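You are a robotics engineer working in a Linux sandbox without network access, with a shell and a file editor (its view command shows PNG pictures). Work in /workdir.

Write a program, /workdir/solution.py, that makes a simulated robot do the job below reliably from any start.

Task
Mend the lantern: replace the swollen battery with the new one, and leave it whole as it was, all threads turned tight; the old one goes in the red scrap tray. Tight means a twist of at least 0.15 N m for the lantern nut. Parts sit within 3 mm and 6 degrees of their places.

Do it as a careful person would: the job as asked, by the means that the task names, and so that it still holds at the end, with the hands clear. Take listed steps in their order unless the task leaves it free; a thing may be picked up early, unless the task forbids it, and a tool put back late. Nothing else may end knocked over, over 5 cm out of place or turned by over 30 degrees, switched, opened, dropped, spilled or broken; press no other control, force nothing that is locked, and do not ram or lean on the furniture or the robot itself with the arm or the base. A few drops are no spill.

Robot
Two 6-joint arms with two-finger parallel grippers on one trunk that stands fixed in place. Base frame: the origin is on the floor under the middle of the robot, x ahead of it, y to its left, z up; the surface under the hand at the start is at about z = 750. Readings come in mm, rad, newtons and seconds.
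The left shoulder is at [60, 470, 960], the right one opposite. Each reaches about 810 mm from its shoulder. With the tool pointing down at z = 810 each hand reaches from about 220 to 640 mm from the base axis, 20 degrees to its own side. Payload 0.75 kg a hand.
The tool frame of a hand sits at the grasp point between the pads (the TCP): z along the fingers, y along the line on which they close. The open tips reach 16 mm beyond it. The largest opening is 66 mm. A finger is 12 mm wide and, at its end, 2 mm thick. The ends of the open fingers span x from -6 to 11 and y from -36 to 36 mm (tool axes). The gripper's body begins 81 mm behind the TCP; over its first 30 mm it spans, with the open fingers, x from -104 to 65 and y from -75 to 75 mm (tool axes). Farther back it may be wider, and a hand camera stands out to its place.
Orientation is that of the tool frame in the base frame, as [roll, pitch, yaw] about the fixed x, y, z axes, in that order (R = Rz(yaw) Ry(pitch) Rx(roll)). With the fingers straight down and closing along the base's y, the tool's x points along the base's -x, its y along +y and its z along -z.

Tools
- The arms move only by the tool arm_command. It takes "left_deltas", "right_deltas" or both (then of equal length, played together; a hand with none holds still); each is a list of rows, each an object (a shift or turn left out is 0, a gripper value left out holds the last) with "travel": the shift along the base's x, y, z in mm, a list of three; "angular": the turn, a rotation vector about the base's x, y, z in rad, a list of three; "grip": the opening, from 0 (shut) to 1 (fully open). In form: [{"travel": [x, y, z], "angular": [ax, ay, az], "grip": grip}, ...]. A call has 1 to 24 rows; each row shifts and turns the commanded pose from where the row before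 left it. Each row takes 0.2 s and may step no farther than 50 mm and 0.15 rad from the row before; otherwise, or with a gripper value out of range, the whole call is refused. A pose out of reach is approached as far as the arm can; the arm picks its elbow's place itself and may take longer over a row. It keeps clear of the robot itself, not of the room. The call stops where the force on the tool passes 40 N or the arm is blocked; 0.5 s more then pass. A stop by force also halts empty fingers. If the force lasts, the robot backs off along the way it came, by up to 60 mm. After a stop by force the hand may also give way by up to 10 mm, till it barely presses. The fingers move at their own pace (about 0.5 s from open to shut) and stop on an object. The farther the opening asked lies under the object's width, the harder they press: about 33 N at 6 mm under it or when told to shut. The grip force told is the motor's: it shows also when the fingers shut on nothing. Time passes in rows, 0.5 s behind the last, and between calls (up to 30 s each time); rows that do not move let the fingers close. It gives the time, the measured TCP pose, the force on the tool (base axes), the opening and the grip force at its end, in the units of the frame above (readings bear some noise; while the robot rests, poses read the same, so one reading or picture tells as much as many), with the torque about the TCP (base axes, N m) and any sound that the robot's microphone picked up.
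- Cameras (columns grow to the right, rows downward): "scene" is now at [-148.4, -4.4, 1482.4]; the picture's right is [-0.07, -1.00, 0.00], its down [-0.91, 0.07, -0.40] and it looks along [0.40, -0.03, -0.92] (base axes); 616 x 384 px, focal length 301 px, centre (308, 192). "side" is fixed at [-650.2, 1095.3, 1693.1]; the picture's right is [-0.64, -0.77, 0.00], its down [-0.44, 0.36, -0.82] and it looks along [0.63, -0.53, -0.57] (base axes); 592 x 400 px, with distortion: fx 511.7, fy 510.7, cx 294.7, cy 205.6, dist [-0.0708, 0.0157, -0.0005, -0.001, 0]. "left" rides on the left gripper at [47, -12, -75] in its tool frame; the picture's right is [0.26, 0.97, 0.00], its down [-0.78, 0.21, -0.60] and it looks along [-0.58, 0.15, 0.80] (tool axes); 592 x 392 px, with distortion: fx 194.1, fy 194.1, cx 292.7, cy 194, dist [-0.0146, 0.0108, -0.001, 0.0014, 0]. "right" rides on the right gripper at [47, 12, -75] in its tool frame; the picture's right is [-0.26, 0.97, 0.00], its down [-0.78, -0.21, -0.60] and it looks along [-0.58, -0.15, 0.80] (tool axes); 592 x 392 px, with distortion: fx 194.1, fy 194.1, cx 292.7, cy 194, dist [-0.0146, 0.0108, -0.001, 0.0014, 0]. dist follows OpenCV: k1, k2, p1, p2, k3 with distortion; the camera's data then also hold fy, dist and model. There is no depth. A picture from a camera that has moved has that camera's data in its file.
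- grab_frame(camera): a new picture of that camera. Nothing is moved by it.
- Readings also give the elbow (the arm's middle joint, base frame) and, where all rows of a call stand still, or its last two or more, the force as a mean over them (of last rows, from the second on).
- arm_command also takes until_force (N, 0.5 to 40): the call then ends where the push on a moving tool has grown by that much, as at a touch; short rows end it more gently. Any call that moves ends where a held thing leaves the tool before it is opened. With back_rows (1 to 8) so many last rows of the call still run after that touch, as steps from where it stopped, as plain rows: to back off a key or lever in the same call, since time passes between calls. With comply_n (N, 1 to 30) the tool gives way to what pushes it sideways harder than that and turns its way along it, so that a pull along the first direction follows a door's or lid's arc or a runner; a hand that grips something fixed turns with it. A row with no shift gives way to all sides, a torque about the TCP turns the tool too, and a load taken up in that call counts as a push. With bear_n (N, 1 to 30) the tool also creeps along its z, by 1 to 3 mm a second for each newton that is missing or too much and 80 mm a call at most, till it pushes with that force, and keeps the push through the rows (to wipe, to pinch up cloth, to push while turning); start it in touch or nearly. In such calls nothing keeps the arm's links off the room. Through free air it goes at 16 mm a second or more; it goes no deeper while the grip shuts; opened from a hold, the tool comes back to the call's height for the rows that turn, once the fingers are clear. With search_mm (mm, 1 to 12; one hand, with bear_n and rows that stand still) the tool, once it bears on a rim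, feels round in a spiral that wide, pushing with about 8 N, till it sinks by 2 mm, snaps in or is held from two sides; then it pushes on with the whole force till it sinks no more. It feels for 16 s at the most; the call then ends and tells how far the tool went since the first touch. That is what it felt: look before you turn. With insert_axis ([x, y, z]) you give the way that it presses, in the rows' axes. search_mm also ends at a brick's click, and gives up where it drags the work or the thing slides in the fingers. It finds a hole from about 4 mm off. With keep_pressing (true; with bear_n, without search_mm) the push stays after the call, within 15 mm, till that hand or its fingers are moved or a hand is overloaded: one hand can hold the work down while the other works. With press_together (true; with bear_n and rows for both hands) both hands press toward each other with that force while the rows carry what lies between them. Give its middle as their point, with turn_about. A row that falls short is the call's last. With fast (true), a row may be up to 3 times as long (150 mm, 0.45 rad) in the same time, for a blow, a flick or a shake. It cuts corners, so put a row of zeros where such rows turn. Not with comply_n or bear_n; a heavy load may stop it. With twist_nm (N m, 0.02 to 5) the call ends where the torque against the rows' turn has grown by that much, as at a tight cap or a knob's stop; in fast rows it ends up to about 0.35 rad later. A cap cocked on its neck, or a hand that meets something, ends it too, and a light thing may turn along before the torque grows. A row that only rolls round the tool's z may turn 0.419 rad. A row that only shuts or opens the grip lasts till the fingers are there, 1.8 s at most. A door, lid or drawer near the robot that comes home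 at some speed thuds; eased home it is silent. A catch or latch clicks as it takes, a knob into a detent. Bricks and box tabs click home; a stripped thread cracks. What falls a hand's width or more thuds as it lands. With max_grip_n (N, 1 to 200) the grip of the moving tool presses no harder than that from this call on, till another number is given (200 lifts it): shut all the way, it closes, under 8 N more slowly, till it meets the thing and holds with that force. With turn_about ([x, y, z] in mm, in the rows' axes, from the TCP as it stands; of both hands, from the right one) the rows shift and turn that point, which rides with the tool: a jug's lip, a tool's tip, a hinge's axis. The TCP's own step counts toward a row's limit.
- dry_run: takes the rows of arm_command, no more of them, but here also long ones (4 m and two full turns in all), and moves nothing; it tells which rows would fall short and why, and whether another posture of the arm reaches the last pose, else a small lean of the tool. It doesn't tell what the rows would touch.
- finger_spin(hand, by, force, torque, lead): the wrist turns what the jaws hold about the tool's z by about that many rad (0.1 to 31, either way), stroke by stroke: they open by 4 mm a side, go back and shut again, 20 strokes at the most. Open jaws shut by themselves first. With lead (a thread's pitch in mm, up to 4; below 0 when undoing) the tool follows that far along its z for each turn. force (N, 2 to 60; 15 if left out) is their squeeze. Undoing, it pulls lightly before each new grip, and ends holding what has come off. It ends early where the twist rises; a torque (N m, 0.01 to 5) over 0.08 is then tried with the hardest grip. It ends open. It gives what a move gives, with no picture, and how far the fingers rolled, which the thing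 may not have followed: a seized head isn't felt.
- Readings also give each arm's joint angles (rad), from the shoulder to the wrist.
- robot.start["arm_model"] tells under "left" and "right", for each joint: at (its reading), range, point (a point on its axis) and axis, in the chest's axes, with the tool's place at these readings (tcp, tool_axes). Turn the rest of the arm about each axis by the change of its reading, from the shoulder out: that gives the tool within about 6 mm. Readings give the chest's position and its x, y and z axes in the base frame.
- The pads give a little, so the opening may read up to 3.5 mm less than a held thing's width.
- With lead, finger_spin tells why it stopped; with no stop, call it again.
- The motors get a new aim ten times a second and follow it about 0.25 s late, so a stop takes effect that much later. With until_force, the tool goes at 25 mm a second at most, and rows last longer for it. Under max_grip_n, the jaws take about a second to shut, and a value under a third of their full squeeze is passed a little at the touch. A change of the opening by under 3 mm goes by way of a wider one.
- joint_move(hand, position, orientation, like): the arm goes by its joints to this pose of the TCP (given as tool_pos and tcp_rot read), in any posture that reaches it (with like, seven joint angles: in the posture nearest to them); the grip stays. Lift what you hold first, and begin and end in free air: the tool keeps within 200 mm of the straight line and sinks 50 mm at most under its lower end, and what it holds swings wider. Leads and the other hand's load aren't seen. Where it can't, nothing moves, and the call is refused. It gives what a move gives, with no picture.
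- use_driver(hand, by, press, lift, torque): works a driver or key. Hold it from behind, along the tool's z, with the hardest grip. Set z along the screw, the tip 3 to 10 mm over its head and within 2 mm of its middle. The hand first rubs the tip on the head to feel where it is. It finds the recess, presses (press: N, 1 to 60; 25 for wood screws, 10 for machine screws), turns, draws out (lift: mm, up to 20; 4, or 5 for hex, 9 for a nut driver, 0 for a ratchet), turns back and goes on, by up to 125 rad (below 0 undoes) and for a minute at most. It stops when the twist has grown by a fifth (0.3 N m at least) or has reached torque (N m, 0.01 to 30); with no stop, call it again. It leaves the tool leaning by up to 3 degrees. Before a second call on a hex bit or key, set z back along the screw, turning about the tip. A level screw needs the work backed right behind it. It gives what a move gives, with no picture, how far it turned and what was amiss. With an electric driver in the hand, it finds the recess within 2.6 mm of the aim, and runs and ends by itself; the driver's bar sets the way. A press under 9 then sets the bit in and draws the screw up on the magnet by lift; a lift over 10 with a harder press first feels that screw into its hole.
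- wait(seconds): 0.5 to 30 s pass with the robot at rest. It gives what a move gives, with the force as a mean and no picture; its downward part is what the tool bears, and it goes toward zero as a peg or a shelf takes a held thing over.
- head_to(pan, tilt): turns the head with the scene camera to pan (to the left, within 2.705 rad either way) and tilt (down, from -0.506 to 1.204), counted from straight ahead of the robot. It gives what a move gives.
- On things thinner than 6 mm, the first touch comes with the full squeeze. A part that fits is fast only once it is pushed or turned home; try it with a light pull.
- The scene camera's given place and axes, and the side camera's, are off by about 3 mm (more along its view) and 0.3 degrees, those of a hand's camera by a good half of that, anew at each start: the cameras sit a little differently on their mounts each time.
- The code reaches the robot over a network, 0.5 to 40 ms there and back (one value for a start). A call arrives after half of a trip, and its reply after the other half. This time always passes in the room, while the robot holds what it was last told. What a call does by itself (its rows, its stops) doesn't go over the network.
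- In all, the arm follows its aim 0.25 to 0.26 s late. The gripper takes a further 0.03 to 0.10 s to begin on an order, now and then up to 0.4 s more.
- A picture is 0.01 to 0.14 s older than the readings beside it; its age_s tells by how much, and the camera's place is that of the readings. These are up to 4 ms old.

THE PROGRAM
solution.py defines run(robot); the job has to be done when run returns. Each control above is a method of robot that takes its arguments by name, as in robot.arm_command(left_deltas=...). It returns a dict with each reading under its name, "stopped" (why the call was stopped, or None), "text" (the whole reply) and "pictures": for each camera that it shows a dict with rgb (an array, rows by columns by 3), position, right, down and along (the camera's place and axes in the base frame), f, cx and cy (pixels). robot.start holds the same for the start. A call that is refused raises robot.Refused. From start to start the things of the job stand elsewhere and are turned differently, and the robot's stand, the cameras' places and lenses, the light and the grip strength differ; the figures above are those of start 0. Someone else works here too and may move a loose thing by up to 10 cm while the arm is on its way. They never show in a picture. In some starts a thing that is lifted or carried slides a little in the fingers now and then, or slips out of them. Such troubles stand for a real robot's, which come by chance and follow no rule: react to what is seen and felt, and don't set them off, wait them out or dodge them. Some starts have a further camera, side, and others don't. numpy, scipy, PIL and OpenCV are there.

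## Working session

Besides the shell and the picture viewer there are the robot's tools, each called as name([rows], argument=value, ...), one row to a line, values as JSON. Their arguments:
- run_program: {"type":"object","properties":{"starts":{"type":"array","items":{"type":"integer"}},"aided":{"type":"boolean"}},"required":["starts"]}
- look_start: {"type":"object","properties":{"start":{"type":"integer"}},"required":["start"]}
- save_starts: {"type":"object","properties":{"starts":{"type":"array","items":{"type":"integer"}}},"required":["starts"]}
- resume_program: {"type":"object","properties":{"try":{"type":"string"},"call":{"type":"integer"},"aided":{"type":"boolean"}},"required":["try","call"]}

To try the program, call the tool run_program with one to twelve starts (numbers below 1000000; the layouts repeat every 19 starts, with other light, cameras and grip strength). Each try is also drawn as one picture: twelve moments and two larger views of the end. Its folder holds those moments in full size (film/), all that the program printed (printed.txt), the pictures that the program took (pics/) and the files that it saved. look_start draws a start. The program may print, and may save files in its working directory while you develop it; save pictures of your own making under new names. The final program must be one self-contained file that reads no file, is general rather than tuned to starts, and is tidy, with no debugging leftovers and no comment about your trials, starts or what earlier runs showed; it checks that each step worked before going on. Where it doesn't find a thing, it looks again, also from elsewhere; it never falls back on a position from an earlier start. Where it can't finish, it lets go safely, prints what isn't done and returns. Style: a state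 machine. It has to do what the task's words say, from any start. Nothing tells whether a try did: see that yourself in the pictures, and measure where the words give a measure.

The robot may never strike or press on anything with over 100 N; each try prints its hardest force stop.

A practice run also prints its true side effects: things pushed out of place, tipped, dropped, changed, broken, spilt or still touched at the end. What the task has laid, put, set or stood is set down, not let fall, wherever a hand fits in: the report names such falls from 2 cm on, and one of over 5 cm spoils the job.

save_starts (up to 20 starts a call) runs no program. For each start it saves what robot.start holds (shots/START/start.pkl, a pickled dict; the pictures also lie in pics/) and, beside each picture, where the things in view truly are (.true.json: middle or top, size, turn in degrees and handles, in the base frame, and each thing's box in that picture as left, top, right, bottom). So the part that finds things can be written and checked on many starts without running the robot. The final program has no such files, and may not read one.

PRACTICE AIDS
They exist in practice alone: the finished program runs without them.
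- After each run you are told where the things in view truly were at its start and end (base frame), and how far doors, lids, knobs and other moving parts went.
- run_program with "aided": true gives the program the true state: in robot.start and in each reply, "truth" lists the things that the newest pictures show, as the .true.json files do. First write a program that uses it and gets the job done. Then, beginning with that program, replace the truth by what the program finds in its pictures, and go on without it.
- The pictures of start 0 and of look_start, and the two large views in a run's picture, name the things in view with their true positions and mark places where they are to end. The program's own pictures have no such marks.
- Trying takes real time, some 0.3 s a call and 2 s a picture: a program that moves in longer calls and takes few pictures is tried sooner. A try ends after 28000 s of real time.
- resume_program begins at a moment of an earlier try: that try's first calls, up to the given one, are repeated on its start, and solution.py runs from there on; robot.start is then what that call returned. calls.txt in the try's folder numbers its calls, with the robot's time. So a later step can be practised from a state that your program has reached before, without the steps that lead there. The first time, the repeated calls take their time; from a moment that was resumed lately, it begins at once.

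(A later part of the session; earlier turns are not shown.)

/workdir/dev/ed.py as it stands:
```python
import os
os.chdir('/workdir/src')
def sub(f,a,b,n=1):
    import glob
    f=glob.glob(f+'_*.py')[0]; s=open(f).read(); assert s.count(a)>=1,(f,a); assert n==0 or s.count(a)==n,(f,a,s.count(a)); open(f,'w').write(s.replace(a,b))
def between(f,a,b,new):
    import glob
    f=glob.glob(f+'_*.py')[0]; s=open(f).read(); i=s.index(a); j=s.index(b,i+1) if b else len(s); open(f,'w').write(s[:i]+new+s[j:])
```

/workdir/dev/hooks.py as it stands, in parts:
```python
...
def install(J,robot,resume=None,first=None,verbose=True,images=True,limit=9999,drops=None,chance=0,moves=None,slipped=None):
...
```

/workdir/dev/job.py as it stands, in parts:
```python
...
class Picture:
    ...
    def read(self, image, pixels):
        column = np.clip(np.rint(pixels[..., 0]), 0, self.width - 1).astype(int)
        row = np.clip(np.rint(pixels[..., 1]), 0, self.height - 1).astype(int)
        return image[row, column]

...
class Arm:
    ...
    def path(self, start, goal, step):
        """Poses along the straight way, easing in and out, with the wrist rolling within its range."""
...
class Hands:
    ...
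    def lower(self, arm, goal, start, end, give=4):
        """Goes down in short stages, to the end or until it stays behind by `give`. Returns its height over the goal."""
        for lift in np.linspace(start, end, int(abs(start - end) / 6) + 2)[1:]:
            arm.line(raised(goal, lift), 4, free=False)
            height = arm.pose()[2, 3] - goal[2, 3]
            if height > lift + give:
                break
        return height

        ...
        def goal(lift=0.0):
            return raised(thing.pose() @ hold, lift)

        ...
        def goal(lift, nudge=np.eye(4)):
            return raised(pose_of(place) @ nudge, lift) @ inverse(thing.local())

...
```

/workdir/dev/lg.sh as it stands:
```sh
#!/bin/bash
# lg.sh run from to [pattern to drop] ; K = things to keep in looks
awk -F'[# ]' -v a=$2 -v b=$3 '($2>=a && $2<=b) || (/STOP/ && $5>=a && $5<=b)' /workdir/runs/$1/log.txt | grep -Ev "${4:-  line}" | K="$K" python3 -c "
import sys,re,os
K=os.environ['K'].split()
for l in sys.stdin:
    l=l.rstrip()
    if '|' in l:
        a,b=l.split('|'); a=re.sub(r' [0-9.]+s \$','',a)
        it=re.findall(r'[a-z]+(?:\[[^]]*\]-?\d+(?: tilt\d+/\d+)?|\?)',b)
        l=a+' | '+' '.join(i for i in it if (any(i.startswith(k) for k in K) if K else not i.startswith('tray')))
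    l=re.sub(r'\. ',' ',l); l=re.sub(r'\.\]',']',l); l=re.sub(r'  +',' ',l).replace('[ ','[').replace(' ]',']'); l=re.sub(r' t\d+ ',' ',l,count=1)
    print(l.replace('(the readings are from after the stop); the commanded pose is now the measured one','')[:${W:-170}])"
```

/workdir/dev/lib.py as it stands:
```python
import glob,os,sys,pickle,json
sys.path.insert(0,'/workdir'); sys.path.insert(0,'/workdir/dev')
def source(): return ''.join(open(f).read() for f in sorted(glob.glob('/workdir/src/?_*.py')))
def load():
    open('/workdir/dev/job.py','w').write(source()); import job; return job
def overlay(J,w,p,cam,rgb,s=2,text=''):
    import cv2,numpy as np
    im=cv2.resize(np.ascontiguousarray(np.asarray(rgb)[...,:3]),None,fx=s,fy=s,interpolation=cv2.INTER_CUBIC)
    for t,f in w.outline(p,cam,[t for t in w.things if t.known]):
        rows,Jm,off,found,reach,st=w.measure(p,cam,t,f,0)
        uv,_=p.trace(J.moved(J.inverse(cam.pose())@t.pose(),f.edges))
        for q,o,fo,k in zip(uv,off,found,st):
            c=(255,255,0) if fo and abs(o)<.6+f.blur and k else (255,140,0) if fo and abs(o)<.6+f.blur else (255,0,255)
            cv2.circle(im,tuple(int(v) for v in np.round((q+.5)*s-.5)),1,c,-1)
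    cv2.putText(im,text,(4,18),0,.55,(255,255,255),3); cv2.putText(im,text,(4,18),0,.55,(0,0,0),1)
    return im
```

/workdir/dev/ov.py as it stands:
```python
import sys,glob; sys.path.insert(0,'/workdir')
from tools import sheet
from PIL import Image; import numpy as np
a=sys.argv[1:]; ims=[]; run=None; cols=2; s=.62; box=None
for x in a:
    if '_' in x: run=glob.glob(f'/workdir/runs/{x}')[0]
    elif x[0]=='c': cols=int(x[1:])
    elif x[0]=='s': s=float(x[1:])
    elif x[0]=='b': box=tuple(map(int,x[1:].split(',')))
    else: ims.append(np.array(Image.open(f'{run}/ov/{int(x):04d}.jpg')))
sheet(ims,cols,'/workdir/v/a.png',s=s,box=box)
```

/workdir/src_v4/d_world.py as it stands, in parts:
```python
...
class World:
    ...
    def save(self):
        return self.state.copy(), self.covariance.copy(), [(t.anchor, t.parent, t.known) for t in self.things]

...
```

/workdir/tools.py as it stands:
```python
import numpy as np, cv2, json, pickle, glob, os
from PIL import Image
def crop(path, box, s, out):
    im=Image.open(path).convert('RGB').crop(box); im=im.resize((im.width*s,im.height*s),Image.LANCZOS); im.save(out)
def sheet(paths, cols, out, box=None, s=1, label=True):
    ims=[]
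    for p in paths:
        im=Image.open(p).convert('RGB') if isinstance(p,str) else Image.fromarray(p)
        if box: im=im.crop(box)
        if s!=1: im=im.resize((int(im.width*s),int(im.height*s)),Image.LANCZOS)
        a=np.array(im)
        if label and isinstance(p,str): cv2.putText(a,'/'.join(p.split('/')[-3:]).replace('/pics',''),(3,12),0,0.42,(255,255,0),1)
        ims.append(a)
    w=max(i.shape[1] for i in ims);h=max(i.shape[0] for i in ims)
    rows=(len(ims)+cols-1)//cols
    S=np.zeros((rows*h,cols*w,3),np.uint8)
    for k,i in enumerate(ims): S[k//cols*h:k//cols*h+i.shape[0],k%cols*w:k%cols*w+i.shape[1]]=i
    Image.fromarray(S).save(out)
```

run_program(starts=[101,102])

```text
start 101: the program ran to its end; ended at 794 s after 579 calls; force stops 0; side effects: none; picture: runs/022_start101/film.png
truly, at the start (base frame, mm): lantern base middle [335.0, 29.0, 830.0], turned -81.0 degrees; new battery middle [458.0, 102.0, 788.0], turned -54.0 degrees; lantern deck middle [336.0, 30.0, 845.0], turned -81.0 degrees; lantern globe middle [336.0, 30.0, 864.0], turned -81.0 degrees; lantern nut middle [336.0, 30.0, 906.0], turned -81.0 degrees; red scrap tray inside top [442.0, -274.0, 754.0], turned -91.0 degrees; blue repair board middle [380.0, 50.0, 754.0], turned -90.0 degrees; red scrap tray middle [442.0, -274.0, 765.0], turned -91.0 degrees; tweezers middle [529.0, -78.0, 755.0], turned 76.0 degrees; tweezer leaf middle [531.0, -91.0, 754.0], turned to -0.0 degrees (shut 0.0, open 4.0); driver chip middle [533.0, 30.0, 751.0], turned -50.0 degrees; red probe lead middle [555.0, 12.0, 753.0]; red tester clip middle [584.0, 152.0, 755.0], turned -98.0 degrees; red probe plug middle [595.0, 124.0, 754.0], turned -98.0 degrees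; black probe lead middle [596.0, 119.0, 754.0]; black tester clip middle [596.0, 210.0, 755.0], turned -56.0 degrees
truly, at the end (base frame, mm): lantern base middle [334.0, 32.0, 830.0], turned -83.0 degrees; new battery middle [332.0, 58.0, 793.0], turned -83.0 degrees; lantern deck middle [335.0, 32.0, 845.0], turned -83.0 degrees; lantern globe middle [334.0, 32.0, 864.0], turned -83.0 degrees; lantern nut middle [335.0, 32.0, 906.0], turned 44.0 degrees; swollen battery middle [445.0, -271.0, 786.0], turned -112.0 degrees; red scrap tray inside top [443.0, -274.0, 754.0], turned -91.0 degrees; lantern leaflet middle [359.0, 506.0, 883.0], turned -89.0 degrees; red scrap tray middle [443.0, -274.0, 765.0], turned -91.0 degrees; black crocodile clip middle [523.0, 461.0, 754.0], turned 176.0 degrees; iron strip switch middle [536.0, -575.0, 781.0], turned to -12.0 degrees (shut -12.0, open 12.0); short stand iron plug middle [537.0, -630.0, 801.0], turned 90.0 degrees; green hook clip middle [539.0, 505.0, 753.0], turned 99.0 degrees; yellow hook clip middle [551.0, 507.0, 753.0], turned 96.0 degrees; red hook clip middle [565.0, 496.0, 753.0], turned 103.0 degrees; bulb diffuser middle [545.0, 612.0, 768.0], turned -90.0 degrees
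truly, parts that move: tweezer leaf turns from 0 (shut) to 4 (open) degrees: -0 at the start, -0 to -0 on the way, -0 at the end; iron strip switch turns from -12 (shut) to 12 (open) degrees: -12 at the start, -12 to -12 on the way, -12 at the end; pump plunger slides from 0 (shut) to 40 (open) mm: -0 at the start, -0 to -0 on the way, -0 at the end; pump release button slides from 0 (shut) to 3 (open) mm: -0 at the start, -0 to -0 on the way, -0 at the end
unscrew_nut: the left arm was stopped: stopped in row 6 (left hand): the held thing left the tool; the commanded pose is now the measured one
The nut is on by 6.5 turns and tight with 0.22 N m.
The lantern is mended.

start 102: the program ran to its end; ended at 709 s after 544 calls; force stops 0; side effects: none; picture: runs/022_start102/film.png
truly, at the start (base frame, mm): lantern base middle [366.0, 134.0, 830.0], turned -82.0 degrees; new battery middle [497.0, 258.0, 788.0], turned 24.0 degrees; lantern deck middle [367.0, 134.0, 845.0], turned -82.0 degrees; lantern globe middle [367.0, 134.0, 864.0], turned -82.0 degrees; lantern nut middle [367.0, 134.0, 906.0], turned -82.0 degrees; red scrap tray inside top [475.0, -197.0, 754.0], turned -82.0 degrees; blue repair board middle [419.0, 145.0, 754.0], turned -91.0 degrees; red scrap tray middle [475.0, -197.0, 765.0], turned -82.0 degrees; tweezers middle [579.0, 22.0, 755.0], turned 76.0 degrees; tweezer leaf middle [581.0, 9.0, 754.0], turned to -0.0 degrees (shut 0.0, open 4.0); driver chip middle [583.0, 130.0, 751.0], turned -50.0 degrees; red probe lead middle [605.0, 112.0, 753.0]
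truly, at the end (base frame, mm): lantern base middle [362.0, 134.0, 830.0], turned -90.0 degrees; new battery middle [363.0, 160.0, 793.0], turned -90.0 degrees; lantern deck middle [362.0, 134.0, 845.0], turned -90.0 degrees; lantern globe middle [361.0, 134.0, 864.0], turned -90.0 degrees; lantern nut middle [363.0, 134.0, 906.0], turned 119.0 degrees; swollen battery middle [480.0, -193.0, 786.0], turned -149.0 degrees; red scrap tray inside top [476.0, -197.0, 754.0], turned -82.0 degrees; lantern leaflet middle [414.0, 630.0, 883.0], turned -93.0 degrees; short stand iron plug middle [587.0, -530.0, 801.0], turned 90.0 degrees; iron strip switch middle [586.0, -475.0, 781.0], turned to -12.0 degrees (shut -12.0, open 12.0); spring stand iron plug middle [587.0, -590.0, 801.0], turned 90.0 degrees; red scrap tray middle [476.0, -197.0, 765.0], turned -82.0 degrees
truly, parts that move: tweezer leaf turns from 0 (shut) to 4 (open) degrees: -0 at the start, -0 to -0 on the way, -0 at the end; iron strip switch turns from -12 (shut) to 12 (open) degrees: -12 at the start, -12 to -12 on the way, -12 at the end; pump release button slides from 0 (shut) to 3 (open) mm: -0 at the start, -0 to -0 on the way, -0 at the end
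The nut is on by 6.3 turns and tight with 0.29 N m.
The lantern is mended.
```

```bash
cd /workdir; R=runs/022_start101; grep -n "head_to" $R/calls.txt | head; ls $R/pics | grep png | sed -n 14,40p | tr '\n' ' '
```

```text
7:7 10.6 s head_to
9:9 26.6 s head_to
89:89 143.6 s head_to
576:576 792.2 s head_to
578:578 793.5 s head_to
056_left.png 065_left.png 069_left.png 078_left.png 080_left.png 089_left.png 093_left.png 107_scene.png 111_left.png 113_left.png 120_left.png 125_left.png 134_left.png 138_left.png 143_left.png 147_left.png 149_left.png 156_left.png 160_left.png 164_left.png 166_left.png 172_left.png 176_left.png 179_left.png 181_left.png 188_left.png 192_left.png 
```

```bash
cd /workdir; R=runs/022_start101; sed -n 74,104p $R/calls.txt | awk '{printf "%s:%s:%s ", $1,$2,substr($4,1,4)}'; python - <<'E'
from PIL import Image
R='/workdir/runs/022_start101/pics/'
o=Image.new('RGB',(1776,784))
for k,n in enumerate(['089_left','093_left','107_scene','111_left','113_left','120_left']): o.paste(Image.open(R+n+'.png').convert('RGB'),(k%3*592,k//3*392))
o.resize((1500,662)).save('/workdir/v/a.png')
E
```

```text
74:121.2:grab 75:122.4:arm_ 76:123.3:arm_ 77:124.3:arm_ 78:124.3:grab 79:126.0:arm_ 80:130.1:arm_ 81:131.0:arm_ 82:133.3:arm_ 83:134.1:arm_ 84:135.0:arm_ 85:135.9:arm_ 86:138.0:arm_ 87:141.6:arm_ 88:142.3:join 89:143.6:head 90:143.6:grab 91:149.3:arm_ 92:151.2:arm_ 93:151.2:grab 94:153.5:arm_ 95:153.6:grab 96:155.1:arm_ 97:156.4:arm_ 98:157.8:arm_ 99:159.1:arm_ 100:160.4:arm_ 101:160.4:grab 102:161.6:arm_ 103:165.7:arm_ 104:166.4:arm_ 
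```

View /workdir/v/a.png

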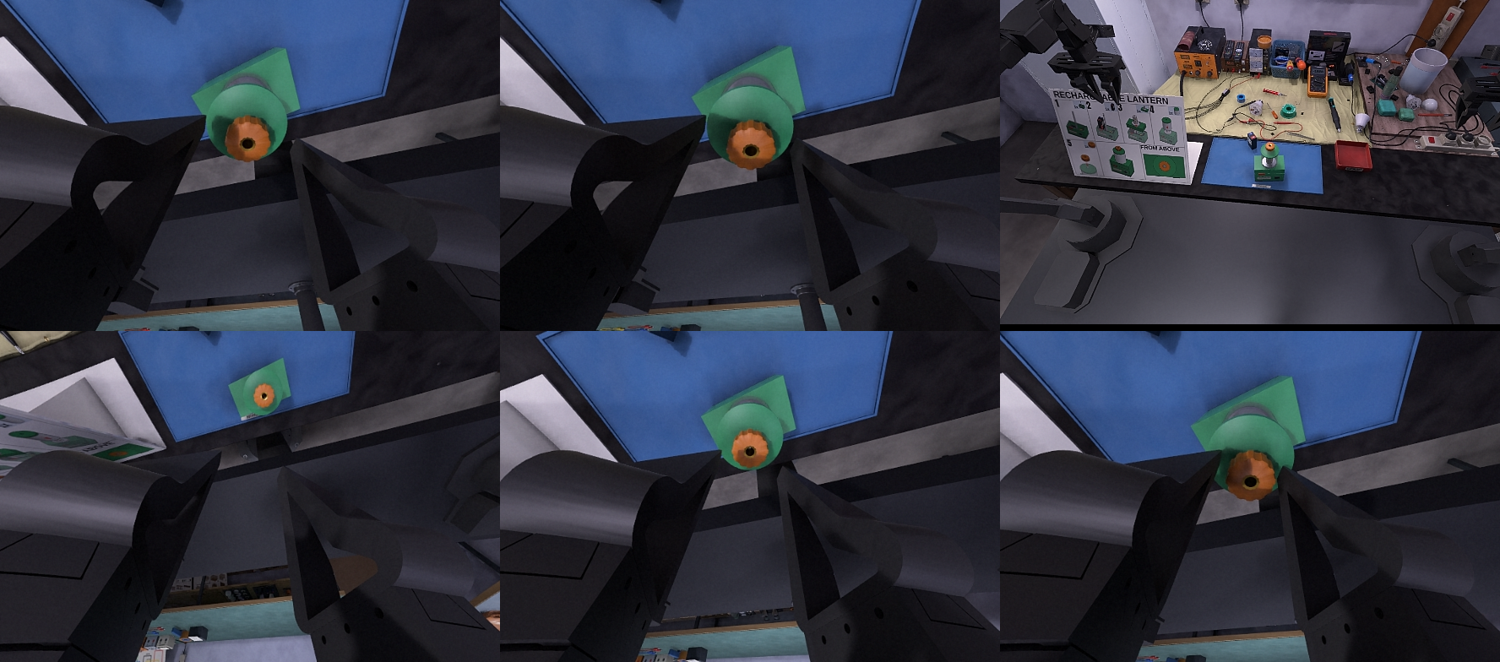

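```bash
cd /workdir/dev; python - <<'E'
from ed import *
sub('g','''"""Goes down in short stages, to the end or until it stays behind by `give`. Returns its height over the goal."""''','''"""Goes down in stages, to the end or until it lags by `give`. Returns its height over the goal."""''')
E
cat > mkq.py <<'E'
"""mkq.py 'dict(...)' ... : one set of hook options for each start of the next batch"""
import sys,shutil
from lib import *
load(); shutil.rmtree('/workdir/dev/queue',ignore_errors=True); os.mkdir('/workdir/dev/queue')
for k,a in enumerate(sys.argv[1:]): open(f'/workdir/dev/queue/{k:02d}.todo','w').write(a)
open('/workdir/solution.py','w').write('''import sys,glob,os
sys.path.insert(0,'/workdir/dev')
import job as J, hooks
def run(robot):
    opt='dict()'
    for f in sorted(glob.glob('/workdir/dev/queue/*.todo')):
        try: os.rename(f,f+'ne'); opt=open(f+'ne').read(); break
        except OSError: pass
    print(opt)
    hooks.install(J,robot,**eval(opt)).run()
''')
E
python mkq.py "dict(limit=900,drops=dict(nut=[(3,0)],new=[(90,12)]))" "dict(limit=900,drops=dict(globe=[(40,0)],old=[(62,0)],new=[(60,10)]))" "dict(limit=900,drops=dict(deck=[(60,0)],old=[(200,0)],globe=[None,(60,10)]))" "dict(limit=900,drops=dict(globe=[(72,0)],new=[(120,12)],deck=[None,(60,10)]))" "dict(limit=900,drops=dict(deck=[(94,0)],new=[(40,15)],nut=[None,(50,10)]))" "dict(limit=900,moves=dict(fit_new_battery=[('new',-40,50,0.5)],fit_globe=[('globe',-40,50,0)],scrap_old_battery=[('tray',50,-60,0.3)],remove_globe=[('base',40,50,0.3)],start_nut=[('nut',40,-40,0)]))"
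```

```text
(no output)
```

run_program(starts=[38,40,42,45,49,53], aided=true)

```text
start 38: the program ran to its end; ended at 784 s after 570 calls; force stops 0; side effects: none; picture: runs/023_start38/film.png
truly, at the start (base frame, mm): lantern base middle [274.0, 182.0, 830.0], turned -94.0 degrees; new battery middle [277.0, 13.0, 788.0], turned -97.0 degrees; lantern deck middle [275.0, 182.0, 845.0], turned -94.0 degrees; lantern globe middle [275.0, 182.0, 864.0], turned -94.0 degrees; lantern nut middle [275.0, 182.0, 906.0], turned -94.0 degrees; red scrap tray inside top [335.0, -127.0, 754.0], turned -68.0 degrees; red scrap tray middle [335.0, -127.0, 765.0], turned -68.0 degrees; tweezers middle [479.0, 72.0, 755.0], turned 76.0 degrees; tweezer leaf middle [481.0, 59.0, 754.0], turned to -0.0 degrees (shut 0.0, open 4.0); blue repair board middle [319.0, 194.0, 754.0], turned -90.0 degrees; driver chip middle [483.0, 180.0, 751.0], turned -50.0 degrees; red probe lead middle [505.0, 162.0, 753.0]; empty bulb housing middle [550.0, -172.0, 769.0], turned 71.0 degrees; red test probe middle [544.0, 146.0, 755.0], turned 97.0 degrees; red tester clip middle [534.0, 302.0, 755.0], turned -98.0 degrees; desoldering pump middle [606.0, -75.0, 763.0], turned -173.0 degrees
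truly, at the end (base frame, mm): lantern base middle [270.0, 187.0, 830.0], turned -96.0 degrees; new battery middle [274.0, 213.0, 793.0], turned -96.0 degrees; lantern deck middle [271.0, 187.0, 845.0], turned -96.0 degrees; lantern globe middle [271.0, 186.0, 864.0], turned -94.0 degrees; lantern nut middle [271.0, 187.0, 906.0], turned 106.0 degrees; swollen battery middle [332.0, -117.0, 786.0], turned -45.0 degrees; red scrap tray inside top [335.0, -127.0, 754.0], turned -68.0 degrees; short stand iron plug middle [487.0, -480.0, 801.0], turned 90.0 degrees; spring stand iron plug middle [487.0, -540.0, 801.0], turned 90.0 degrees; lantern leaflet middle [327.0, 680.0, 883.0], turned -88.0 degrees; iron strip switch middle [486.0, -425.0, 781.0], turned to -12.0 degrees (shut -12.0, open 12.0); blue repair board middle [319.0, 194.0, 754.0], turned -90.0 degrees; black crocodile clip middle [473.0, 611.0, 754.0], turned 176.0 degrees; black tester clip middle [546.0, 360.0, 755.0], turned -56.0 degrees; red tester clip middle [534.0, 302.0, 755.0], turned -98.0 degrees; green hook clip lead middle [571.0, 500.0, 752.0]
truly, parts that move: tweezer leaf turns from 0 (shut) to 4 (open) degrees: -0 at the start, -0 to -0 on the way, -0 at the end; iron strip switch turns from -12 (shut) to 12 (open) degrees: -12 at the start, -12 to -12 on the way, -12 at the end; pump release button slides from 0 (shut) to 3 (open) mm: -0 at the start, -0 to -0 on the way, -0 at the end
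dict(limit=900,drops=dict(globe=[(72,0)],new=[(120,12)],deck=[None,(60,10)]))
remove_globe: practice drop
fit_new_battery: practice drop
fit_deck: practice drop
fit_globe: the lantern globe is not where it was
The nut is on by 6.3 turns and tight with 0.21 N m.
The lantern is mended.

start 40: the program ran to its end; ended at 753 s after 553 calls; force stops 0; side effects: ln swollen was dropped, not set down; picture: runs/023_start40/film.png
truly, at the start (base frame, mm): lantern base middle [352.0, 116.0, 830.0], turned -62.0 degrees; new battery middle [365.0, 225.0, 788.0], turned -45.0 degrees; lantern deck middle [353.0, 117.0, 845.0], turned -62.0 degrees; lantern globe middle [353.0, 117.0, 864.0], turned -62.0 degrees; lantern nut middle [353.0, 117.0, 906.0], turned -62.0 degrees; red scrap tray inside top [377.0, -139.0, 754.0], turned -97.0 degrees; red scrap tray middle [377.0, -139.0, 765.0], turned -97.0 degrees; tweezers middle [479.0, 22.0, 755.0], turned 76.0 degrees; tweezer leaf middle [481.0, 9.0, 754.0], turned to -0.0 degrees (shut 0.0, open 4.0); blue repair board middle [328.0, 162.0, 754.0], turned -87.0 degrees; driver chip middle [483.0, 130.0, 751.0], turned -50.0 degrees; red probe lead middle [505.0, 112.0, 753.0]; red test probe middle [544.0, 96.0, 755.0], turned 97.0 degrees; empty bulb housing middle [550.0, -222.0, 769.0], turned 71.0 degrees; desoldering pump middle [606.0, -125.0, 763.0], turned -173.0 degrees
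truly, at the end (base frame, mm): lantern base middle [348.0, 120.0, 830.0], turned -62.0 degrees; new battery middle [365.0, 224.0, 788.0], turned -45.0 degrees; lantern deck middle [275.0, 248.0, 795.0], turned -87.0 degrees; lantern globe middle [275.0, 57.0, 790.0], turned -133.0 degrees; lantern nut middle [379.0, -6.0, 764.0], turned 20.0 degrees; swollen battery middle [236.0, 116.0, 770.0], turned 3.0 degrees; red scrap tray inside top [377.0, -139.0, 754.0], turned -97.0 degrees; lantern leaflet middle [305.0, 608.0, 883.0], turned -89.0 degrees; short stand iron plug middle [487.0, -530.0, 801.0], turned 90.0 degrees; iron strip switch middle [486.0, -475.0, 781.0], turned to -12.0 degrees (shut -12.0, open 12.0); spring stand iron plug middle [487.0, -590.0, 801.0], turned 90.0 degrees; black crocodile clip middle [473.0, 561.0, 754.0], turned 176.0 degrees; green hook clip middle [489.0, 605.0, 753.0], turned 99.0 degrees; yellow hook clip middle [501.0, 607.0, 753.0], turned 96.0 degrees; red hook clip middle [515.0, 596.0, 753.0], turned 103.0 degrees; black tester clip middle [546.0, 309.0, 755.0], turned -56.0 degrees
truly, parts that move: tweezer leaf turns from 0 (shut) to 4 (open) degrees: -0 at the start, -0 to -0 on the way, -0 at the end; iron strip switch turns from -12 (shut) to 12 (open) degrees: -12 at the start, -12 to -12 on the way, -12 at the end
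dict(limit=900,drops=dict(deck=[(60,0)],old=[(200,0)],globe=[None,(60,10)]))
remove_deck: practice drop
scrap_old_battery: practice drop
scrap_old_battery: the fingers were held up over the swollen battery
scrap_old_battery: the fingers were held up over the swollen battery
scrap_old_battery: the fingers were held up over the swollen battery
scrap_old_battery: the fingers were held up over the swollen battery
scrap_old_battery: the fingers were held up over the swollen battery
scrap_old_battery: the fingers were held up over the swollen battery
scrap_old_battery: the fingers were held up over the swollen battery
Not done: scrap old battery, and all that follows it.

start 42: the program ran to its end; ended at 871 s after 636 calls; force stops 0; side effects: none; picture: runs/023_start42/film.png
truly, at the start (base frame, mm): lantern base middle [330.0, 59.0, 830.0], turned -65.0 degrees; new battery middle [335.0, -122.0, 788.0], turned 83.0 degrees; lantern deck middle [331.0, 60.0, 845.0], turned -65.0 degrees; lantern globe middle [331.0, 60.0, 864.0], turned -65.0 degrees; lantern nut middle [331.0, 60.0, 906.0], turned -65.0 degrees; red scrap tray inside top [370.0, -286.0, 754.0], turned -109.0 degrees; blue repair board middle [360.0, 34.0, 754.0], turned -88.0 degrees; red scrap tray middle [370.0, -286.0, 765.0], turned -109.0 degrees; tweezers middle [529.0, -78.0, 755.0], turned 76.0 degrees; tweezer leaf middle [531.0, -91.0, 754.0], turned to -0.0 degrees (shut 0.0, open 4.0); driver chip middle [533.0, 30.0, 751.0], turned -50.0 degrees; red probe lead middle [555.0, 12.0, 753.0]; red tester clip middle [584.0, 152.0, 755.0], turned -98.0 degrees; black probe lead middle [596.0, 119.0, 754.0]; red probe plug middle [595.0, 124.0, 754.0], turned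 -98.0 degrees; black tester clip middle [596.0, 209.0, 755.0], turned -56.0 degrees
truly, at the end (base frame, mm): lantern base middle [325.0, 62.0, 830.0], turned -67.0 degrees; new battery middle [316.0, 87.0, 793.0], turned -67.0 degrees; lantern deck middle [326.0, 62.0, 845.0], turned -67.0 degrees; lantern globe middle [327.0, 62.0, 864.0], turned -66.0 degrees; lantern nut middle [326.0, 62.0, 906.0], turned 147.0 degrees; swollen battery middle [375.0, -283.0, 786.0], turned -132.0 degrees; red scrap tray inside top [370.0, -286.0, 754.0], turned -109.0 degrees; lantern leaflet middle [370.0, 550.0, 883.0], turned -92.0 degrees; red scrap tray middle [370.0, -286.0, 765.0], turned -109.0 degrees; black crocodile clip middle [523.0, 461.0, 754.0], turned 176.0 degrees; iron strip switch middle [536.0, -575.0, 781.0], turned to -12.0 degrees (shut -12.0, open 12.0); short stand iron plug middle [537.0, -630.0, 801.0], turned 90.0 degrees; green hook clip middle [539.0, 505.0, 753.0], turned 99.0 degrees; yellow hook clip middle [551.0, 507.0, 753.0], turned 96.0 degrees; red hook clip middle [565.0, 496.0, 753.0], turned 103.0 degrees
truly, parts that move: tweezer leaf turns from 0 (shut) to 4 (open) degrees: -0 at the start, -0 to -0 on the way, -0 at the end; iron strip switch turns from -12 (shut) to 12 (open) degrees: -12 at the start, -12 to -12 on the way, -12 at the end
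dict(limit=900,drops=dict(deck=[(94,0)],new=[(40,15)],nut=[None,(50,10)]))
remove_deck: practice drop
fit_new_battery: practice drop
start_nut: practice drop
The nut is on by 6.3 turns and tight with 0.33 N m.
The lantern is mended.

start 45: the program ran to its end; ended at 647 s after 477 calls; force stops 0; side effects: none; picture: runs/023_start45/film.png
truly, at the start (base frame, mm): lantern base middle [366.0, 134.0, 830.0], turned -82.0 degrees; new battery middle [497.0, 258.0, 788.0], turned 24.0 degrees; lantern deck middle [367.0, 134.0, 845.0], turned -82.0 degrees; lantern globe middle [367.0, 134.0, 864.0], turned -82.0 degrees; lantern nut middle [367.0, 134.0, 906.0], turned -82.0 degrees; red scrap tray inside top [475.0, -197.0, 754.0], turned -82.0 degrees; blue repair board middle [419.0, 145.0, 754.0], turned -91.0 degrees; red scrap tray middle [475.0, -197.0, 765.0], turned -82.0 degrees; driver chip middle [583.0, 130.0, 751.0], turned -50.0 degrees; red probe lead middle [605.0, 112.0, 753.0]; red tester clip middle [634.0, 252.0, 755.0], turned -98.0 degrees; tweezers middle [579.0, 22.0, 755.0], turned 76.0 degrees; tweezer leaf middle [581.0, 9.0, 754.0], turned to -0.0 degrees (shut 0.0, open 4.0); black probe lead middle [646.0, 219.0, 754.0]; red probe plug middle [645.0, 224.0, 754.0], turned -98.0 degrees; black tester clip middle [646.0, 309.0, 755.0], turned -56.0 degrees
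truly, at the end (base frame, mm): lantern base middle [363.0, 138.0, 830.0], turned -81.0 degrees; new battery middle [360.0, 163.0, 793.0], turned -81.0 degrees; lantern deck middle [365.0, 137.0, 845.0], turned -81.0 degrees; lantern globe middle [365.0, 137.0, 864.0], turned -75.0 degrees; lantern nut middle [488.0, 86.0, 764.0], turned 38.0 degrees; swollen battery middle [491.0, -194.0, 786.0], turned -150.0 degrees; red scrap tray inside top [476.0, -197.0, 754.0], turned -82.0 degrees; lantern leaflet middle [414.0, 630.0, 883.0], turned -93.0 degrees; short stand iron plug middle [587.0, -530.0, 801.0], turned 90.0 degrees; iron strip switch middle [586.0, -475.0, 781.0], turned to -12.0 degrees (shut -12.0, open 12.0); spring stand iron plug middle [587.0, -590.0, 801.0], turned 90.0 degrees; red scrap tray middle [476.0, -197.0, 765.0], turned -82.0 degrees
truly, parts that move: tweezer leaf turns from 0 (shut) to 4 (open) degrees: -0 at the start, -0 to -0 on the way, -0 at the end; iron strip switch turns from -12 (shut) to 12 (open) degrees: -12 at the start, -12 to -12 on the way, -12 at the end; pump release button slides from 0 (shut) to 3 (open) mm: -0 at the start, -0 to -0 on the way, -0 at the end
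dict(limit=900,moves=dict(fit_new_battery=[('new',-40,50,0.5)],fit_globe=[('globe',-40,50,0)],scrap_old_battery=[('tray',50,-60,0.3)],remove_globe=[('base',40,50,0.3)],start_nut=[('nut',40,-40,0)]))
remove_globe: the lantern globe is not where it was
remove_globe: the left arm was stopped: stopped in row 13 (left hand): the held thing left the tool; the commanded pose is now the measured one
scrap_old_battery: the scrap tray has moved
fit_new_battery: no arm can bring the lantern deck to a free spot
fit_new_battery: no arm can bring the lantern deck to a free spot
fit_new_battery: no arm can bring the lantern deck to a free spot
fit_new_battery: no arm can bring the lantern deck to a free spot
fit_new_battery: the new battery has moved
fit_globe: the lantern globe has moved
start_nut: no arm can bring the lantern nut to a free spot
start_nut: no arm can bring the lantern nut to a free spot
start_nut: no arm can bring the lantern nut to a free spot
start_nut: no arm can bring the lantern nut to a free spot
start_nut: no arm can bring the lantern nut to a free spot
start_nut: no arm can bring the lantern nut to a free spot
start_nut: no arm can bring the lantern nut to a free spot
start_nut: no arm can bring the lantern nut to a free spot
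Not done: start nut, and all that follows it.

start 49: the program ran to its end; ended at 900 s after 651 calls; force stops 0; side effects: none; picture: runs/023_start49/film.png
truly, at the start (base frame, mm): lantern base middle [406.0, 86.0, 830.0], turned -83.0 degrees; new battery middle [304.0, 155.0, 788.0], turned -103.0 degrees; lantern deck middle [407.0, 87.0, 845.0], turned -83.0 degrees; lantern globe middle [407.0, 87.0, 864.0], turned -83.0 degrees; lantern nut middle [407.0, 87.0, 906.0], turned -83.0 degrees; red scrap tray inside top [358.0, -193.0, 754.0], turned -95.0 degrees; red scrap tray middle [358.0, -193.0, 765.0], turned -95.0 degrees; blue repair board middle [366.0, 139.0, 754.0], turned -86.0 degrees; tweezers middle [529.0, 22.0, 755.0], turned 76.0 degrees; tweezer leaf middle [531.0, 9.0, 754.0], turned to -0.0 degrees (shut 0.0, open 4.0)
truly, at the end (base frame, mm): lantern base middle [402.0, 87.0, 830.0], turned -86.0 degrees; new battery middle [402.0, 113.0, 793.0], turned -86.0 degrees; lantern deck middle [403.0, 87.0, 845.0], turned -86.0 degrees; lantern globe middle [403.0, 87.0, 864.0], turned -68.0 degrees; lantern nut middle [403.0, 87.0, 906.0], turned -9.0 degrees; swollen battery middle [364.0, -193.0, 786.0], turned -139.0 degrees; red scrap tray inside top [359.0, -193.0, 754.0], turned -95.0 degrees; lantern leaflet middle [363.0, 606.0, 883.0], turned -95.0 degrees; short stand iron plug middle [537.0, -530.0, 801.0], turned 90.0 degrees; iron strip switch middle [536.0, -475.0, 781.0], turned to -12.0 degrees (shut -12.0, open 12.0); spring stand iron plug middle [537.0, -590.0, 801.0], turned 90.0 degrees; red scrap tray middle [359.0, -193.0, 765.0], turned -95.0 degrees; black crocodile clip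 middle [523.0, 561.0, 754.0], turned 176.0 degrees
truly, parts that move: tweezer leaf turns from 0 (shut) to 4 (open) degrees: -0 at the start, -0 to -0 on the way, -0 at the end; iron strip switch turns from -12 (shut) to 12 (open) degrees: -12 at the start, -12 to -12 on the way, -12 at the end; pump release button slides from 0 (shut) to 3 (open) mm: -0 at the start, -0 to -0 on the way, -0 at the end
dict(limit=900,drops=dict(globe=[(40,0)],old=[(62,0)],new=[(60,10)]))
remove_globe: practice drop
scrap_old_battery: practice drop
fit_new_battery: practice drop
The nut is on by 6.5 turns and tight with 0.23 N m.
The lantern is mended.

start 53: the program ran to its end; ended at 629 s after 418 calls; force stops 0; side effects: none; picture: runs/023_start53/film.png
truly, at the start (base frame, mm): lantern base middle [357.0, 118.0, 830.0], turned -75.0 degrees; new battery middle [333.0, -15.0, 788.0], turned -118.0 degrees; lantern deck middle [358.0, 118.0, 845.0], turned -75.0 degrees; lantern globe middle [358.0, 118.0, 864.0], turned -75.0 degrees; lantern nut middle [358.0, 118.0, 906.0], turned -75.0 degrees; red scrap tray inside top [447.0, -163.0, 754.0], turned -85.0 degrees; blue repair board middle [366.0, 152.0, 754.0], turned -90.0 degrees; red scrap tray middle [447.0, -163.0, 765.0], turned -85.0 degrees; red tester clip middle [584.0, 252.0, 755.0], turned -98.0 degrees; black tester clip middle [596.0, 310.0, 755.0], turned -56.0 degrees; red probe plug middle [595.0, 224.0, 754.0], turned -98.0 degrees; black probe lead middle [596.0, 219.0, 754.0]; driver chip middle [533.0, 130.0, 751.0], turned -50.0 degrees; black probe plug middle [624.0, 298.0, 754.0], turned -56.0 degrees; faulty led board middle [637.0, 212.0, 778.0], turned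 -104.0 degrees; red probe lead middle [555.0, 112.0, 753.0]
truly, at the end (base frame, mm): lantern base middle [354.0, 121.0, 830.0], turned -75.0 degrees; new battery middle [333.0, -15.0, 788.0], turned -118.0 degrees; lantern deck middle [354.0, 121.0, 845.0], turned -75.0 degrees; lantern globe middle [355.0, 121.0, 864.0], turned -75.0 degrees; lantern nut middle [534.0, 238.0, 758.0], turned 148.0 degrees; red scrap tray inside top [447.0, -163.0, 754.0], turned -85.0 degrees; lantern leaflet middle [363.0, 643.0, 883.0], turned -93.0 degrees; short stand iron plug middle [537.0, -530.0, 801.0], turned 90.0 degrees; iron strip switch middle [536.0, -475.0, 781.0], turned to -12.0 degrees (shut -12.0, open 12.0); spring stand iron plug middle [537.0, -590.0, 801.0], turned 90.0 degrees; black crocodile clip middle [523.0, 561.0, 754.0], turned 176.0 degrees; blue repair board middle [366.0, 152.0, 754.0], turned -90.0 degrees
truly, parts that move: iron strip switch turns from -12 (shut) to 12 (open) degrees: -12 at the start, -12 to -12 on the way, -12 at the end; tweezer leaf turns from 0 (shut) to 4 (open) degrees: -0 at the start, -0 to -0 on the way, -0 at the end
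dict(limit=900,drops=dict(nut=[(3,0)],new=[(90,12)]))
unscrew_nut: the left arm was stopped: stopped in row 2 (left hand): the held thing left the tool; the commanded pose is now the measured one
unscrew_nut: practice drop
unscrew_nut: not found: lantern nut
unscrew_nut: not found: lantern nut
unscrew_nut: not found: lantern nut
unscrew_nut: not found: lantern nut
unscrew_nut: not found: lantern nut
unscrew_nut: not found: lantern nut
Not done: unscrew nut, and all that follows it.
```

```bash
cd /workdir; grep -HE "PRACTICE|RETRIEVED|peer|SETBACK|DOUBT|NOT SEATED" runs/023_*/log.txt | sed 's/runs.023_start//; s/.log.txt//; s/Setback//; s/  */ /g' | grep -v "no arm\|not found" | cut -c1-175
```

```text
38:#132 t202 PRACTICE DROP globe lift 71 far 8
38:#132 t202 SETBACK remove_globe ('practice drop')
38:#143 t217 peer lantern globe (array([ 0.2, 0.6, 73. ]), np.float64(-0.0)) truly ([270.0, 187.0, 864.0], 'yaw', -95.0, 'tilt', 0)
38:#143 t217 RETRIEVED lantern globe lantern base [269.7 182.3 829. ] axis [ 2. -0. 100.] truly ([270.0, 187.0, 864.0], 'yaw', -95.0, 'tilt', 0)
38:#205 t294 peer swollen battery (array([26.4, -0.2, 5. ]), np.float64(-3.14)) truly ([272.0, 213.0, 793.0], 'yaw', -94.0, 'tilt', 0)
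38:#260 t369 PRACTICE DROP new lift 142 far 8
38:#260 t369 SETBACK fit_new_battery ('practice drop')
38:#272 t392 RETRIEVED new battery None [279. 6.2 788. ] axis [ 0. 0. 100.] truly ([279.0, 13.0, 788.0], 'yaw', -97.0, 'tilt', 0)
38:#326 t467 PRACTICE DROP deck lift 85 far 4
38:#326 t467 SETBACK fit_deck ('practice drop')
38:#336 t477 RETRIEVED lantern deck None [377.1 279.3 756. ] axis [ -0. 0. 100.] truly ([376.0, 284.0, 795.0], 'yaw', -89.0, 'tilt', 0)
38:#384 t535 DOUBT lantern globe
38:#384 t535 SETBACK fit_globe ('the lantern globe is not where it was')
38:#394 t547 RETRIEVED lantern globe None [379.8 228.3 756. ] axis [ 0. 0. 100.] truly ([380.0, 234.0, 790.0], 'yaw', -42.0, 'tilt', 0)
40:#173 t244 PRACTICE DROP deck lift 59 far 9
40:#173 t244 SETBACK remove_deck ('practice drop')
40:#184 t260 peer lantern deck (array([ 0.6, 0. , 52.2]), np.float64(-0.0)) truly ([349.0, 120.0, 845.0], 'yaw', -62.0, 'tilt', 0)
40:#184 t260 RETRIEVED lantern deck lantern base [348.9 122. 808.2] axis [ -1. -1. 100.] truly ([349.0, 120.0, 845.0], 'yaw', -62.0, 'tilt', 0)
40:#219 t303 peer swollen battery (array([-26.2, 0.6, 5.1]), np.float64(0.01)) truly ([337.0, 143.0, 793.0], 'yaw', -62.0, 'tilt', 0)
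40:#235 t327 PRACTICE DROP old lift 164 far 74
40:#235 t327 SETBACK scrap_old_battery ('practice drop')
40:#254 t380 RETRIEVED swollen battery None [236.6 118.3 768.3] axis [-100. 6. 1.] truly ([236.0, 116.0, 770.0], 'yaw', 3.0, 'tilt', 85)
40:#288 t424 SETBACK scrap_old_battery ('the fingers were held up over the swollen battery')
40:#331 t477 SETBACK scrap_old_battery ('the fingers were held up over the swollen battery')
40:#374 t529 SETBACK scrap_old_battery ('the fingers were held up over the swollen battery')
40:#417 t582 SETBACK scrap_old_battery ('the fingers were held up over the swollen battery')
40:#460 t634 SETBACK scrap_old_battery ('the fingers were held up over the swollen battery')
40:#503 t686 SETBACK scrap_old_battery ('the fingers were held up over the swollen battery')
40:#546 t739 SETBACK scrap_old_battery ('the fingers were held up over the swollen battery')
42:#168 t240 PRACTICE DROP deck lift 86 far 10
42:#168 t240 SETBACK remove_deck ('practice drop')
42:#179 t256 peer lantern deck (array([ 1. , 1.1, 50. ]), np.float64(-0.0)) truly ([328.0, 61.0, 845.0], 'yaw', -65.0, 'tilt', 0)
42:#179 t256 RETRIEVED lantern deck lantern base [330. 57.3 806. ] axis [ -0. -0. 100.] truly ([328.0, 61.0, 845.0], 'yaw', -65.0, 'tilt', 0)
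42:#211 t300 peer swollen battery (array([-26.3, 0.5, 5. ]), np.float64(0.01)) truly ([316.0, 85.0, 793.0], 'yaw', -65.0, 'tilt', 0)
42:#299 t420 PRACTICE DROP new lift 16 far 72
42:#299 t420 SETBACK fit_new_battery ('practice drop')
42:#309 t432 RETRIEVED new battery None [306.2 -77.5 788. ] axis [ 0. 0. 100.] truly ([306.0, -74.0, 788.0], 'yaw', 29.0, 'tilt', 0)
42:#487 t659 PRACTICE DROP nut lift 62 far 2
42:#487 t659 SETBACK start_nut ('practice drop')
42:#504 t680 RETRIEVED lantern nut None [275.9 209. 756. ] axis [ -0. -0. 100.] truly ([273.0, 211.0, 764.0], 'yaw', 46.0, 'tilt', 0)
45:#113 t176 PRACTICE MOVE lantern base
45:#116 t181 DOUBT lantern base
45:#116 t181 SETBACK remove_globe ('the lantern globe is not where it was')
45:#139 t223 SETBACK remove_globe ('the left arm was stopped: stopped in row 13 (left hand): the held thing left the tool; the commanded pose is now the measured one')
45:#150 t238 peer lantern globe (array([-0.8, -1.1, 76.1]), np.float64(-0.0)) truly ([365.0, 139.0, 864.0], 'yaw', -77.0, 'tilt', 0)
45:#150 t238 RETRIEVED lantern globe lantern base [361.5 132.7 832.1] axis [ 1. -0. 100.] truly ([365.0, 139.0, 864.0], 'yaw', -77.0, 'tilt', 0)
45:#214 t317 peer swollen battery (array([-26.3, 0.5, 5. ]), np.float64(-0.01)) truly ([360.0, 163.0, 793.0], 'yaw', -81.0, 'tilt', 0)
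45:#214 t317 PRACTICE MOVE scrap tray
45:#216 t323 DOUBT scrap tray
45:#216 t323 SETBACK scrap_old_battery ('the scrap tray has moved')
45:#296 t425 PRACTICE MOVE new battery
45:#312 t446 DOUBT new battery
45:#312 t446 SETBACK fit_new_battery ('the new battery has moved')
45:#322 t457 RETRIEVED new battery None [494.5 251.6 788. ] axis [ 0. 0. 100.] truly ([497.0, 258.0, 788.0], 'yaw', 24.0, 'tilt', 0)
45:#405 t568 PRACTICE MOVE lantern globe
45:#408 t572 DOUBT lantern globe
45:#408 t572 SETBACK fit_globe ('the lantern globe has moved')
45:#418 t582 RETRIEVED lantern globe None [457.8 158.4 756. ] axis [ 0. 0. 100.] truly ([459.0, 164.0, 790.0], 'yaw', -39.0, 'tilt', 0)
45:#457 t630 PRACTICE MOVE lantern nut
49:#152 t220 PRACTICE DROP globe lift 35 far 6
49:#152 t220 SETBACK remove_globe ('practice drop')
49:#163 t236 peer lantern globe (array([-0.1, -1.4, 74.8]), np.float64(-0.3)) truly ([405.0, 88.0, 864.0], 'yaw', -83.0, 'tilt', 0)
49:#163 t236 RETRIEVED lantern globe lantern base [407. 86.4 830.8] axis [ 2. -0. 100.] truly ([405.0, 88.0, 864.0], 'yaw', -83.0, 'tilt', 0)
49:#232 t322 peer swollen battery (array([-26.2, -0.1, 5. ]), np.float64(-0.0)) truly ([401.0, 113.0, 793.0], 'yaw', -83.0, 'tilt', 0)
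49:#245 t343 PRACTICE DROP old lift 54 far 9
49:#245 t343 SETBACK scrap_old_battery ('practice drop')
49:#256 t360 peer swollen battery (array([-26. , 0.8, 4.8]), np.float64(-0.01)) truly ([401.0, 113.0, 793.0], 'yaw', -83.0, 'tilt', 0)
49:#256 t360 RETRIEVED swollen battery lantern base [405.9 112.3 792.8] axis [ -1. 0. 100.] truly ([401.0, 113.0, 793.0], 'yaw', -83.0, 'tilt', 0)
49:#346 t482 PRACTICE DROP new lift 75 far 5
49:#346 t482 SETBACK fit_new_battery ('practice drop')
49:#369 t531 RETRIEVED new battery None [303.9 159.3 788. ] axis [ -0. -0. 100.] truly ([300.0, 160.0, 788.0], 'yaw', -103.0, 'tilt', 0)
53:#101 t146 SETBACK unscrew_nut ('the left arm was stopped: stopped in row 2 (left hand): the held thing left the tool; the commanded pose is now the measured one')
53:#130 t189 PRACTICE DROP nut lift 13 far 70
53:#130 t189 SETBACK unscrew_nut ('practice drop')
```

```bash
cd /workdir; K="swo" W=150 dev/lg.sh 023_start40 254 289 XXX; python dev/ov.py 023_start40 $(grep -E "^#2(5[5-9]|[6-8][0-9]) .*look" runs/023_start40/log.txt | tail -2 | cut -d' ' -f1 | tr -d '#') c2
```

```text
#254 look l [278 224.9 1026.9] y-0.2 t0.3 g65.9 | swo[0.7 2.3 -1.7]174 tilt85/90
#254 RETRIEVED swollen battery None [236.6 118.3 768.3] axis [-100 6 1] truly ([236.0, 116.0, 770.0], 'yaw', 3.0, 'tilt', 85)
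#254 STATE scrap_old_battery
#254 plan swollen battery ('left', 'lean -0.80', '[385.6 -140.4 754] y-29.7 t0.0') 0.1s
#256 line l [221.3 119.2 1026.9] err [-0.2 0.9 -3.4] [7 1 1] F [0.0, -9.2, 1.4]
#257 look l [221 121.1 1022.7] y176.7 t43.3 g42.8 | swo[0.4 2.4 -1.2]174 tilt85/89
#258 line l [221.2 119.3 819.8] err [1.9 0.8 16.1] [-0 -3 3] F [0.7, -3.0, 4.3]
#259 look l [223.5 120.5 835.7] y177.2 t43.3 g42.8 | swo[0.1 2.5 -0.6]174 tilt85/88
#260 line l [221.1 119.5 820.8] err [1.9 1 11.8] [6 -6 3] F [0.0, -4.1, 0.1]
#261 line l [221.1 119.5 820.8] err [1.3 0.9 11.2] [6 -3 -2] F [0.4, -2.2, 0.4]
#262 line l [221.1 119.5 820.8] err [0.8 -0.1 10.6] [5 -1 -5] F [-0.9, 6.8, 2.8]
#263 line l [221.1 119.5 820.8] err [0.3 -0.1 10.1] [2 3 -3] F [0.4, -1.0, 1.4]
#264 line l [221.1 119.5 820.8] err [0.3 0.2 10.1] [3 3 -1] F [0.8, 0.7, 3.5]
#265 line l [221.1 119.5 820.8] err [0.3 0.2 10] [3 3 -2] F [0.5, 1.5, 3.6]
#266 look l [221.7 119.3 830.9] y176.6 t41.6 g42.8 | swo[-0 2.5 -0.6]174 tilt85/87
#267 line l [221.1 119.5 820.8] err [0.4 -0.2 10] [4 -2 -4] F [1.3, 1.2, 4.5]
#268 line l [221.1 119.5 820.8] err [0.4 -0.2 9.9] [4 -2 -4] F [0.8, 1.6, 4.5]
#269 line l [221.1 119.5 820.8] err [0.4 -0.2 9.8] [4 -2 -4] F [1.6, 1.2, 3.9]
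#270 line l [221.1 119.5 820.8] err [0.4 -0.2 9.8] [4 -2 -4] F [0.5, 1.0, 4.6]
#271 line l [221.1 119.5 820.8] err [0.4 -0.2 9.7] [4 -2 -4] F [1.2, 1.3, 4.2]
#272 line l [221.1 119.5 820.8] err [0.4 -0.2 9.7] [4 -2 -4] F [0.5, 1.2, 4.5]
#273 look l [221.5 119.4 830.5] y176.5 t41.6 g42.8 | swo[-0.1 2.5 -0.6]174 tilt85/87
#274 line l [221.1 119.5 820.9] err [0.4 -0.6 9.5] [2 -1 -5] F [2.3, -3.7, 3.6]
#275 line l [221.1 119.5 820.9] err [0.3 -0.6 9.1] [2 -0 -5] F [1.9, -5.1, 4.3]
#276 line l [221.1 119.5 820.9] err [0.3 -0.4 9] [2 -0 -3] F [2.9, -4.2, 3.3]
#277 line l [221.1 119.5 820.9] err [0.2 -0.3 9] [0 -0 -3] F [3.0, -4.0, 3.3]
#278 line l [221.1 119.5 820.9] err [0.2 -0.3 8.9] [0 2 -3] F [0.6, -4.8, 3.1]
#279 line l [221.1 119.5 820.9] err [-0.1 -0.6 8.5] [-1 2 -6] F [3.3, -6.3, 4.4]
#280 look l [221.1 119 829.5] y176.5 t41.3 g42.8 | swo[-0.1 2.5 -0.6]174 tilt85/87
#281 line l [221 119.5 820.9] err [-0.1 -0.5 8.6] [-1 1 -6] F [1.2, 2.0, 3.5]
#282 line l [221 119.5 820.9] err [-0.2 -0.9 8.8] [0 0 -7] F [-0.6, 6.1, 3.5]
#283 line l [221 119.5 820.9] err [-0.3 -0.7 8.7] [0 0 -7] F [3.3, -6.9, 3.3]
#284 line l [221 119.5 820.9] err [-0.4 -0.5 8.8] [2 0 -6] F [2.6, 4.3, 3.5]
#285 line l [221 119.5 820.9] err [-0.3 -0.3 8.8] [2 0 -5] F [2.9, -4.1, 3.5]
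#286 line l [221 119.5 820.9] err [-0.3 -0 8.7] [2 2 -3] F [2.9, -2.0, 3.0]
#287 line l [221 119.5 802.9] err [-0.6 0.5 26.6] [1 3 -0] F [1.9, -3.7, 3.4]
#288 line l [221 119.5 797.4] err [-1 2.7 32] [16 5 -18] F [-3.0, 8.7, 6.4]
#288 lower 22.0..0.0 -> 48.5
#288 SETBACK scrap_old_battery Setback('the fingers were held up over the swollen battery')
#288 RECOVER
```

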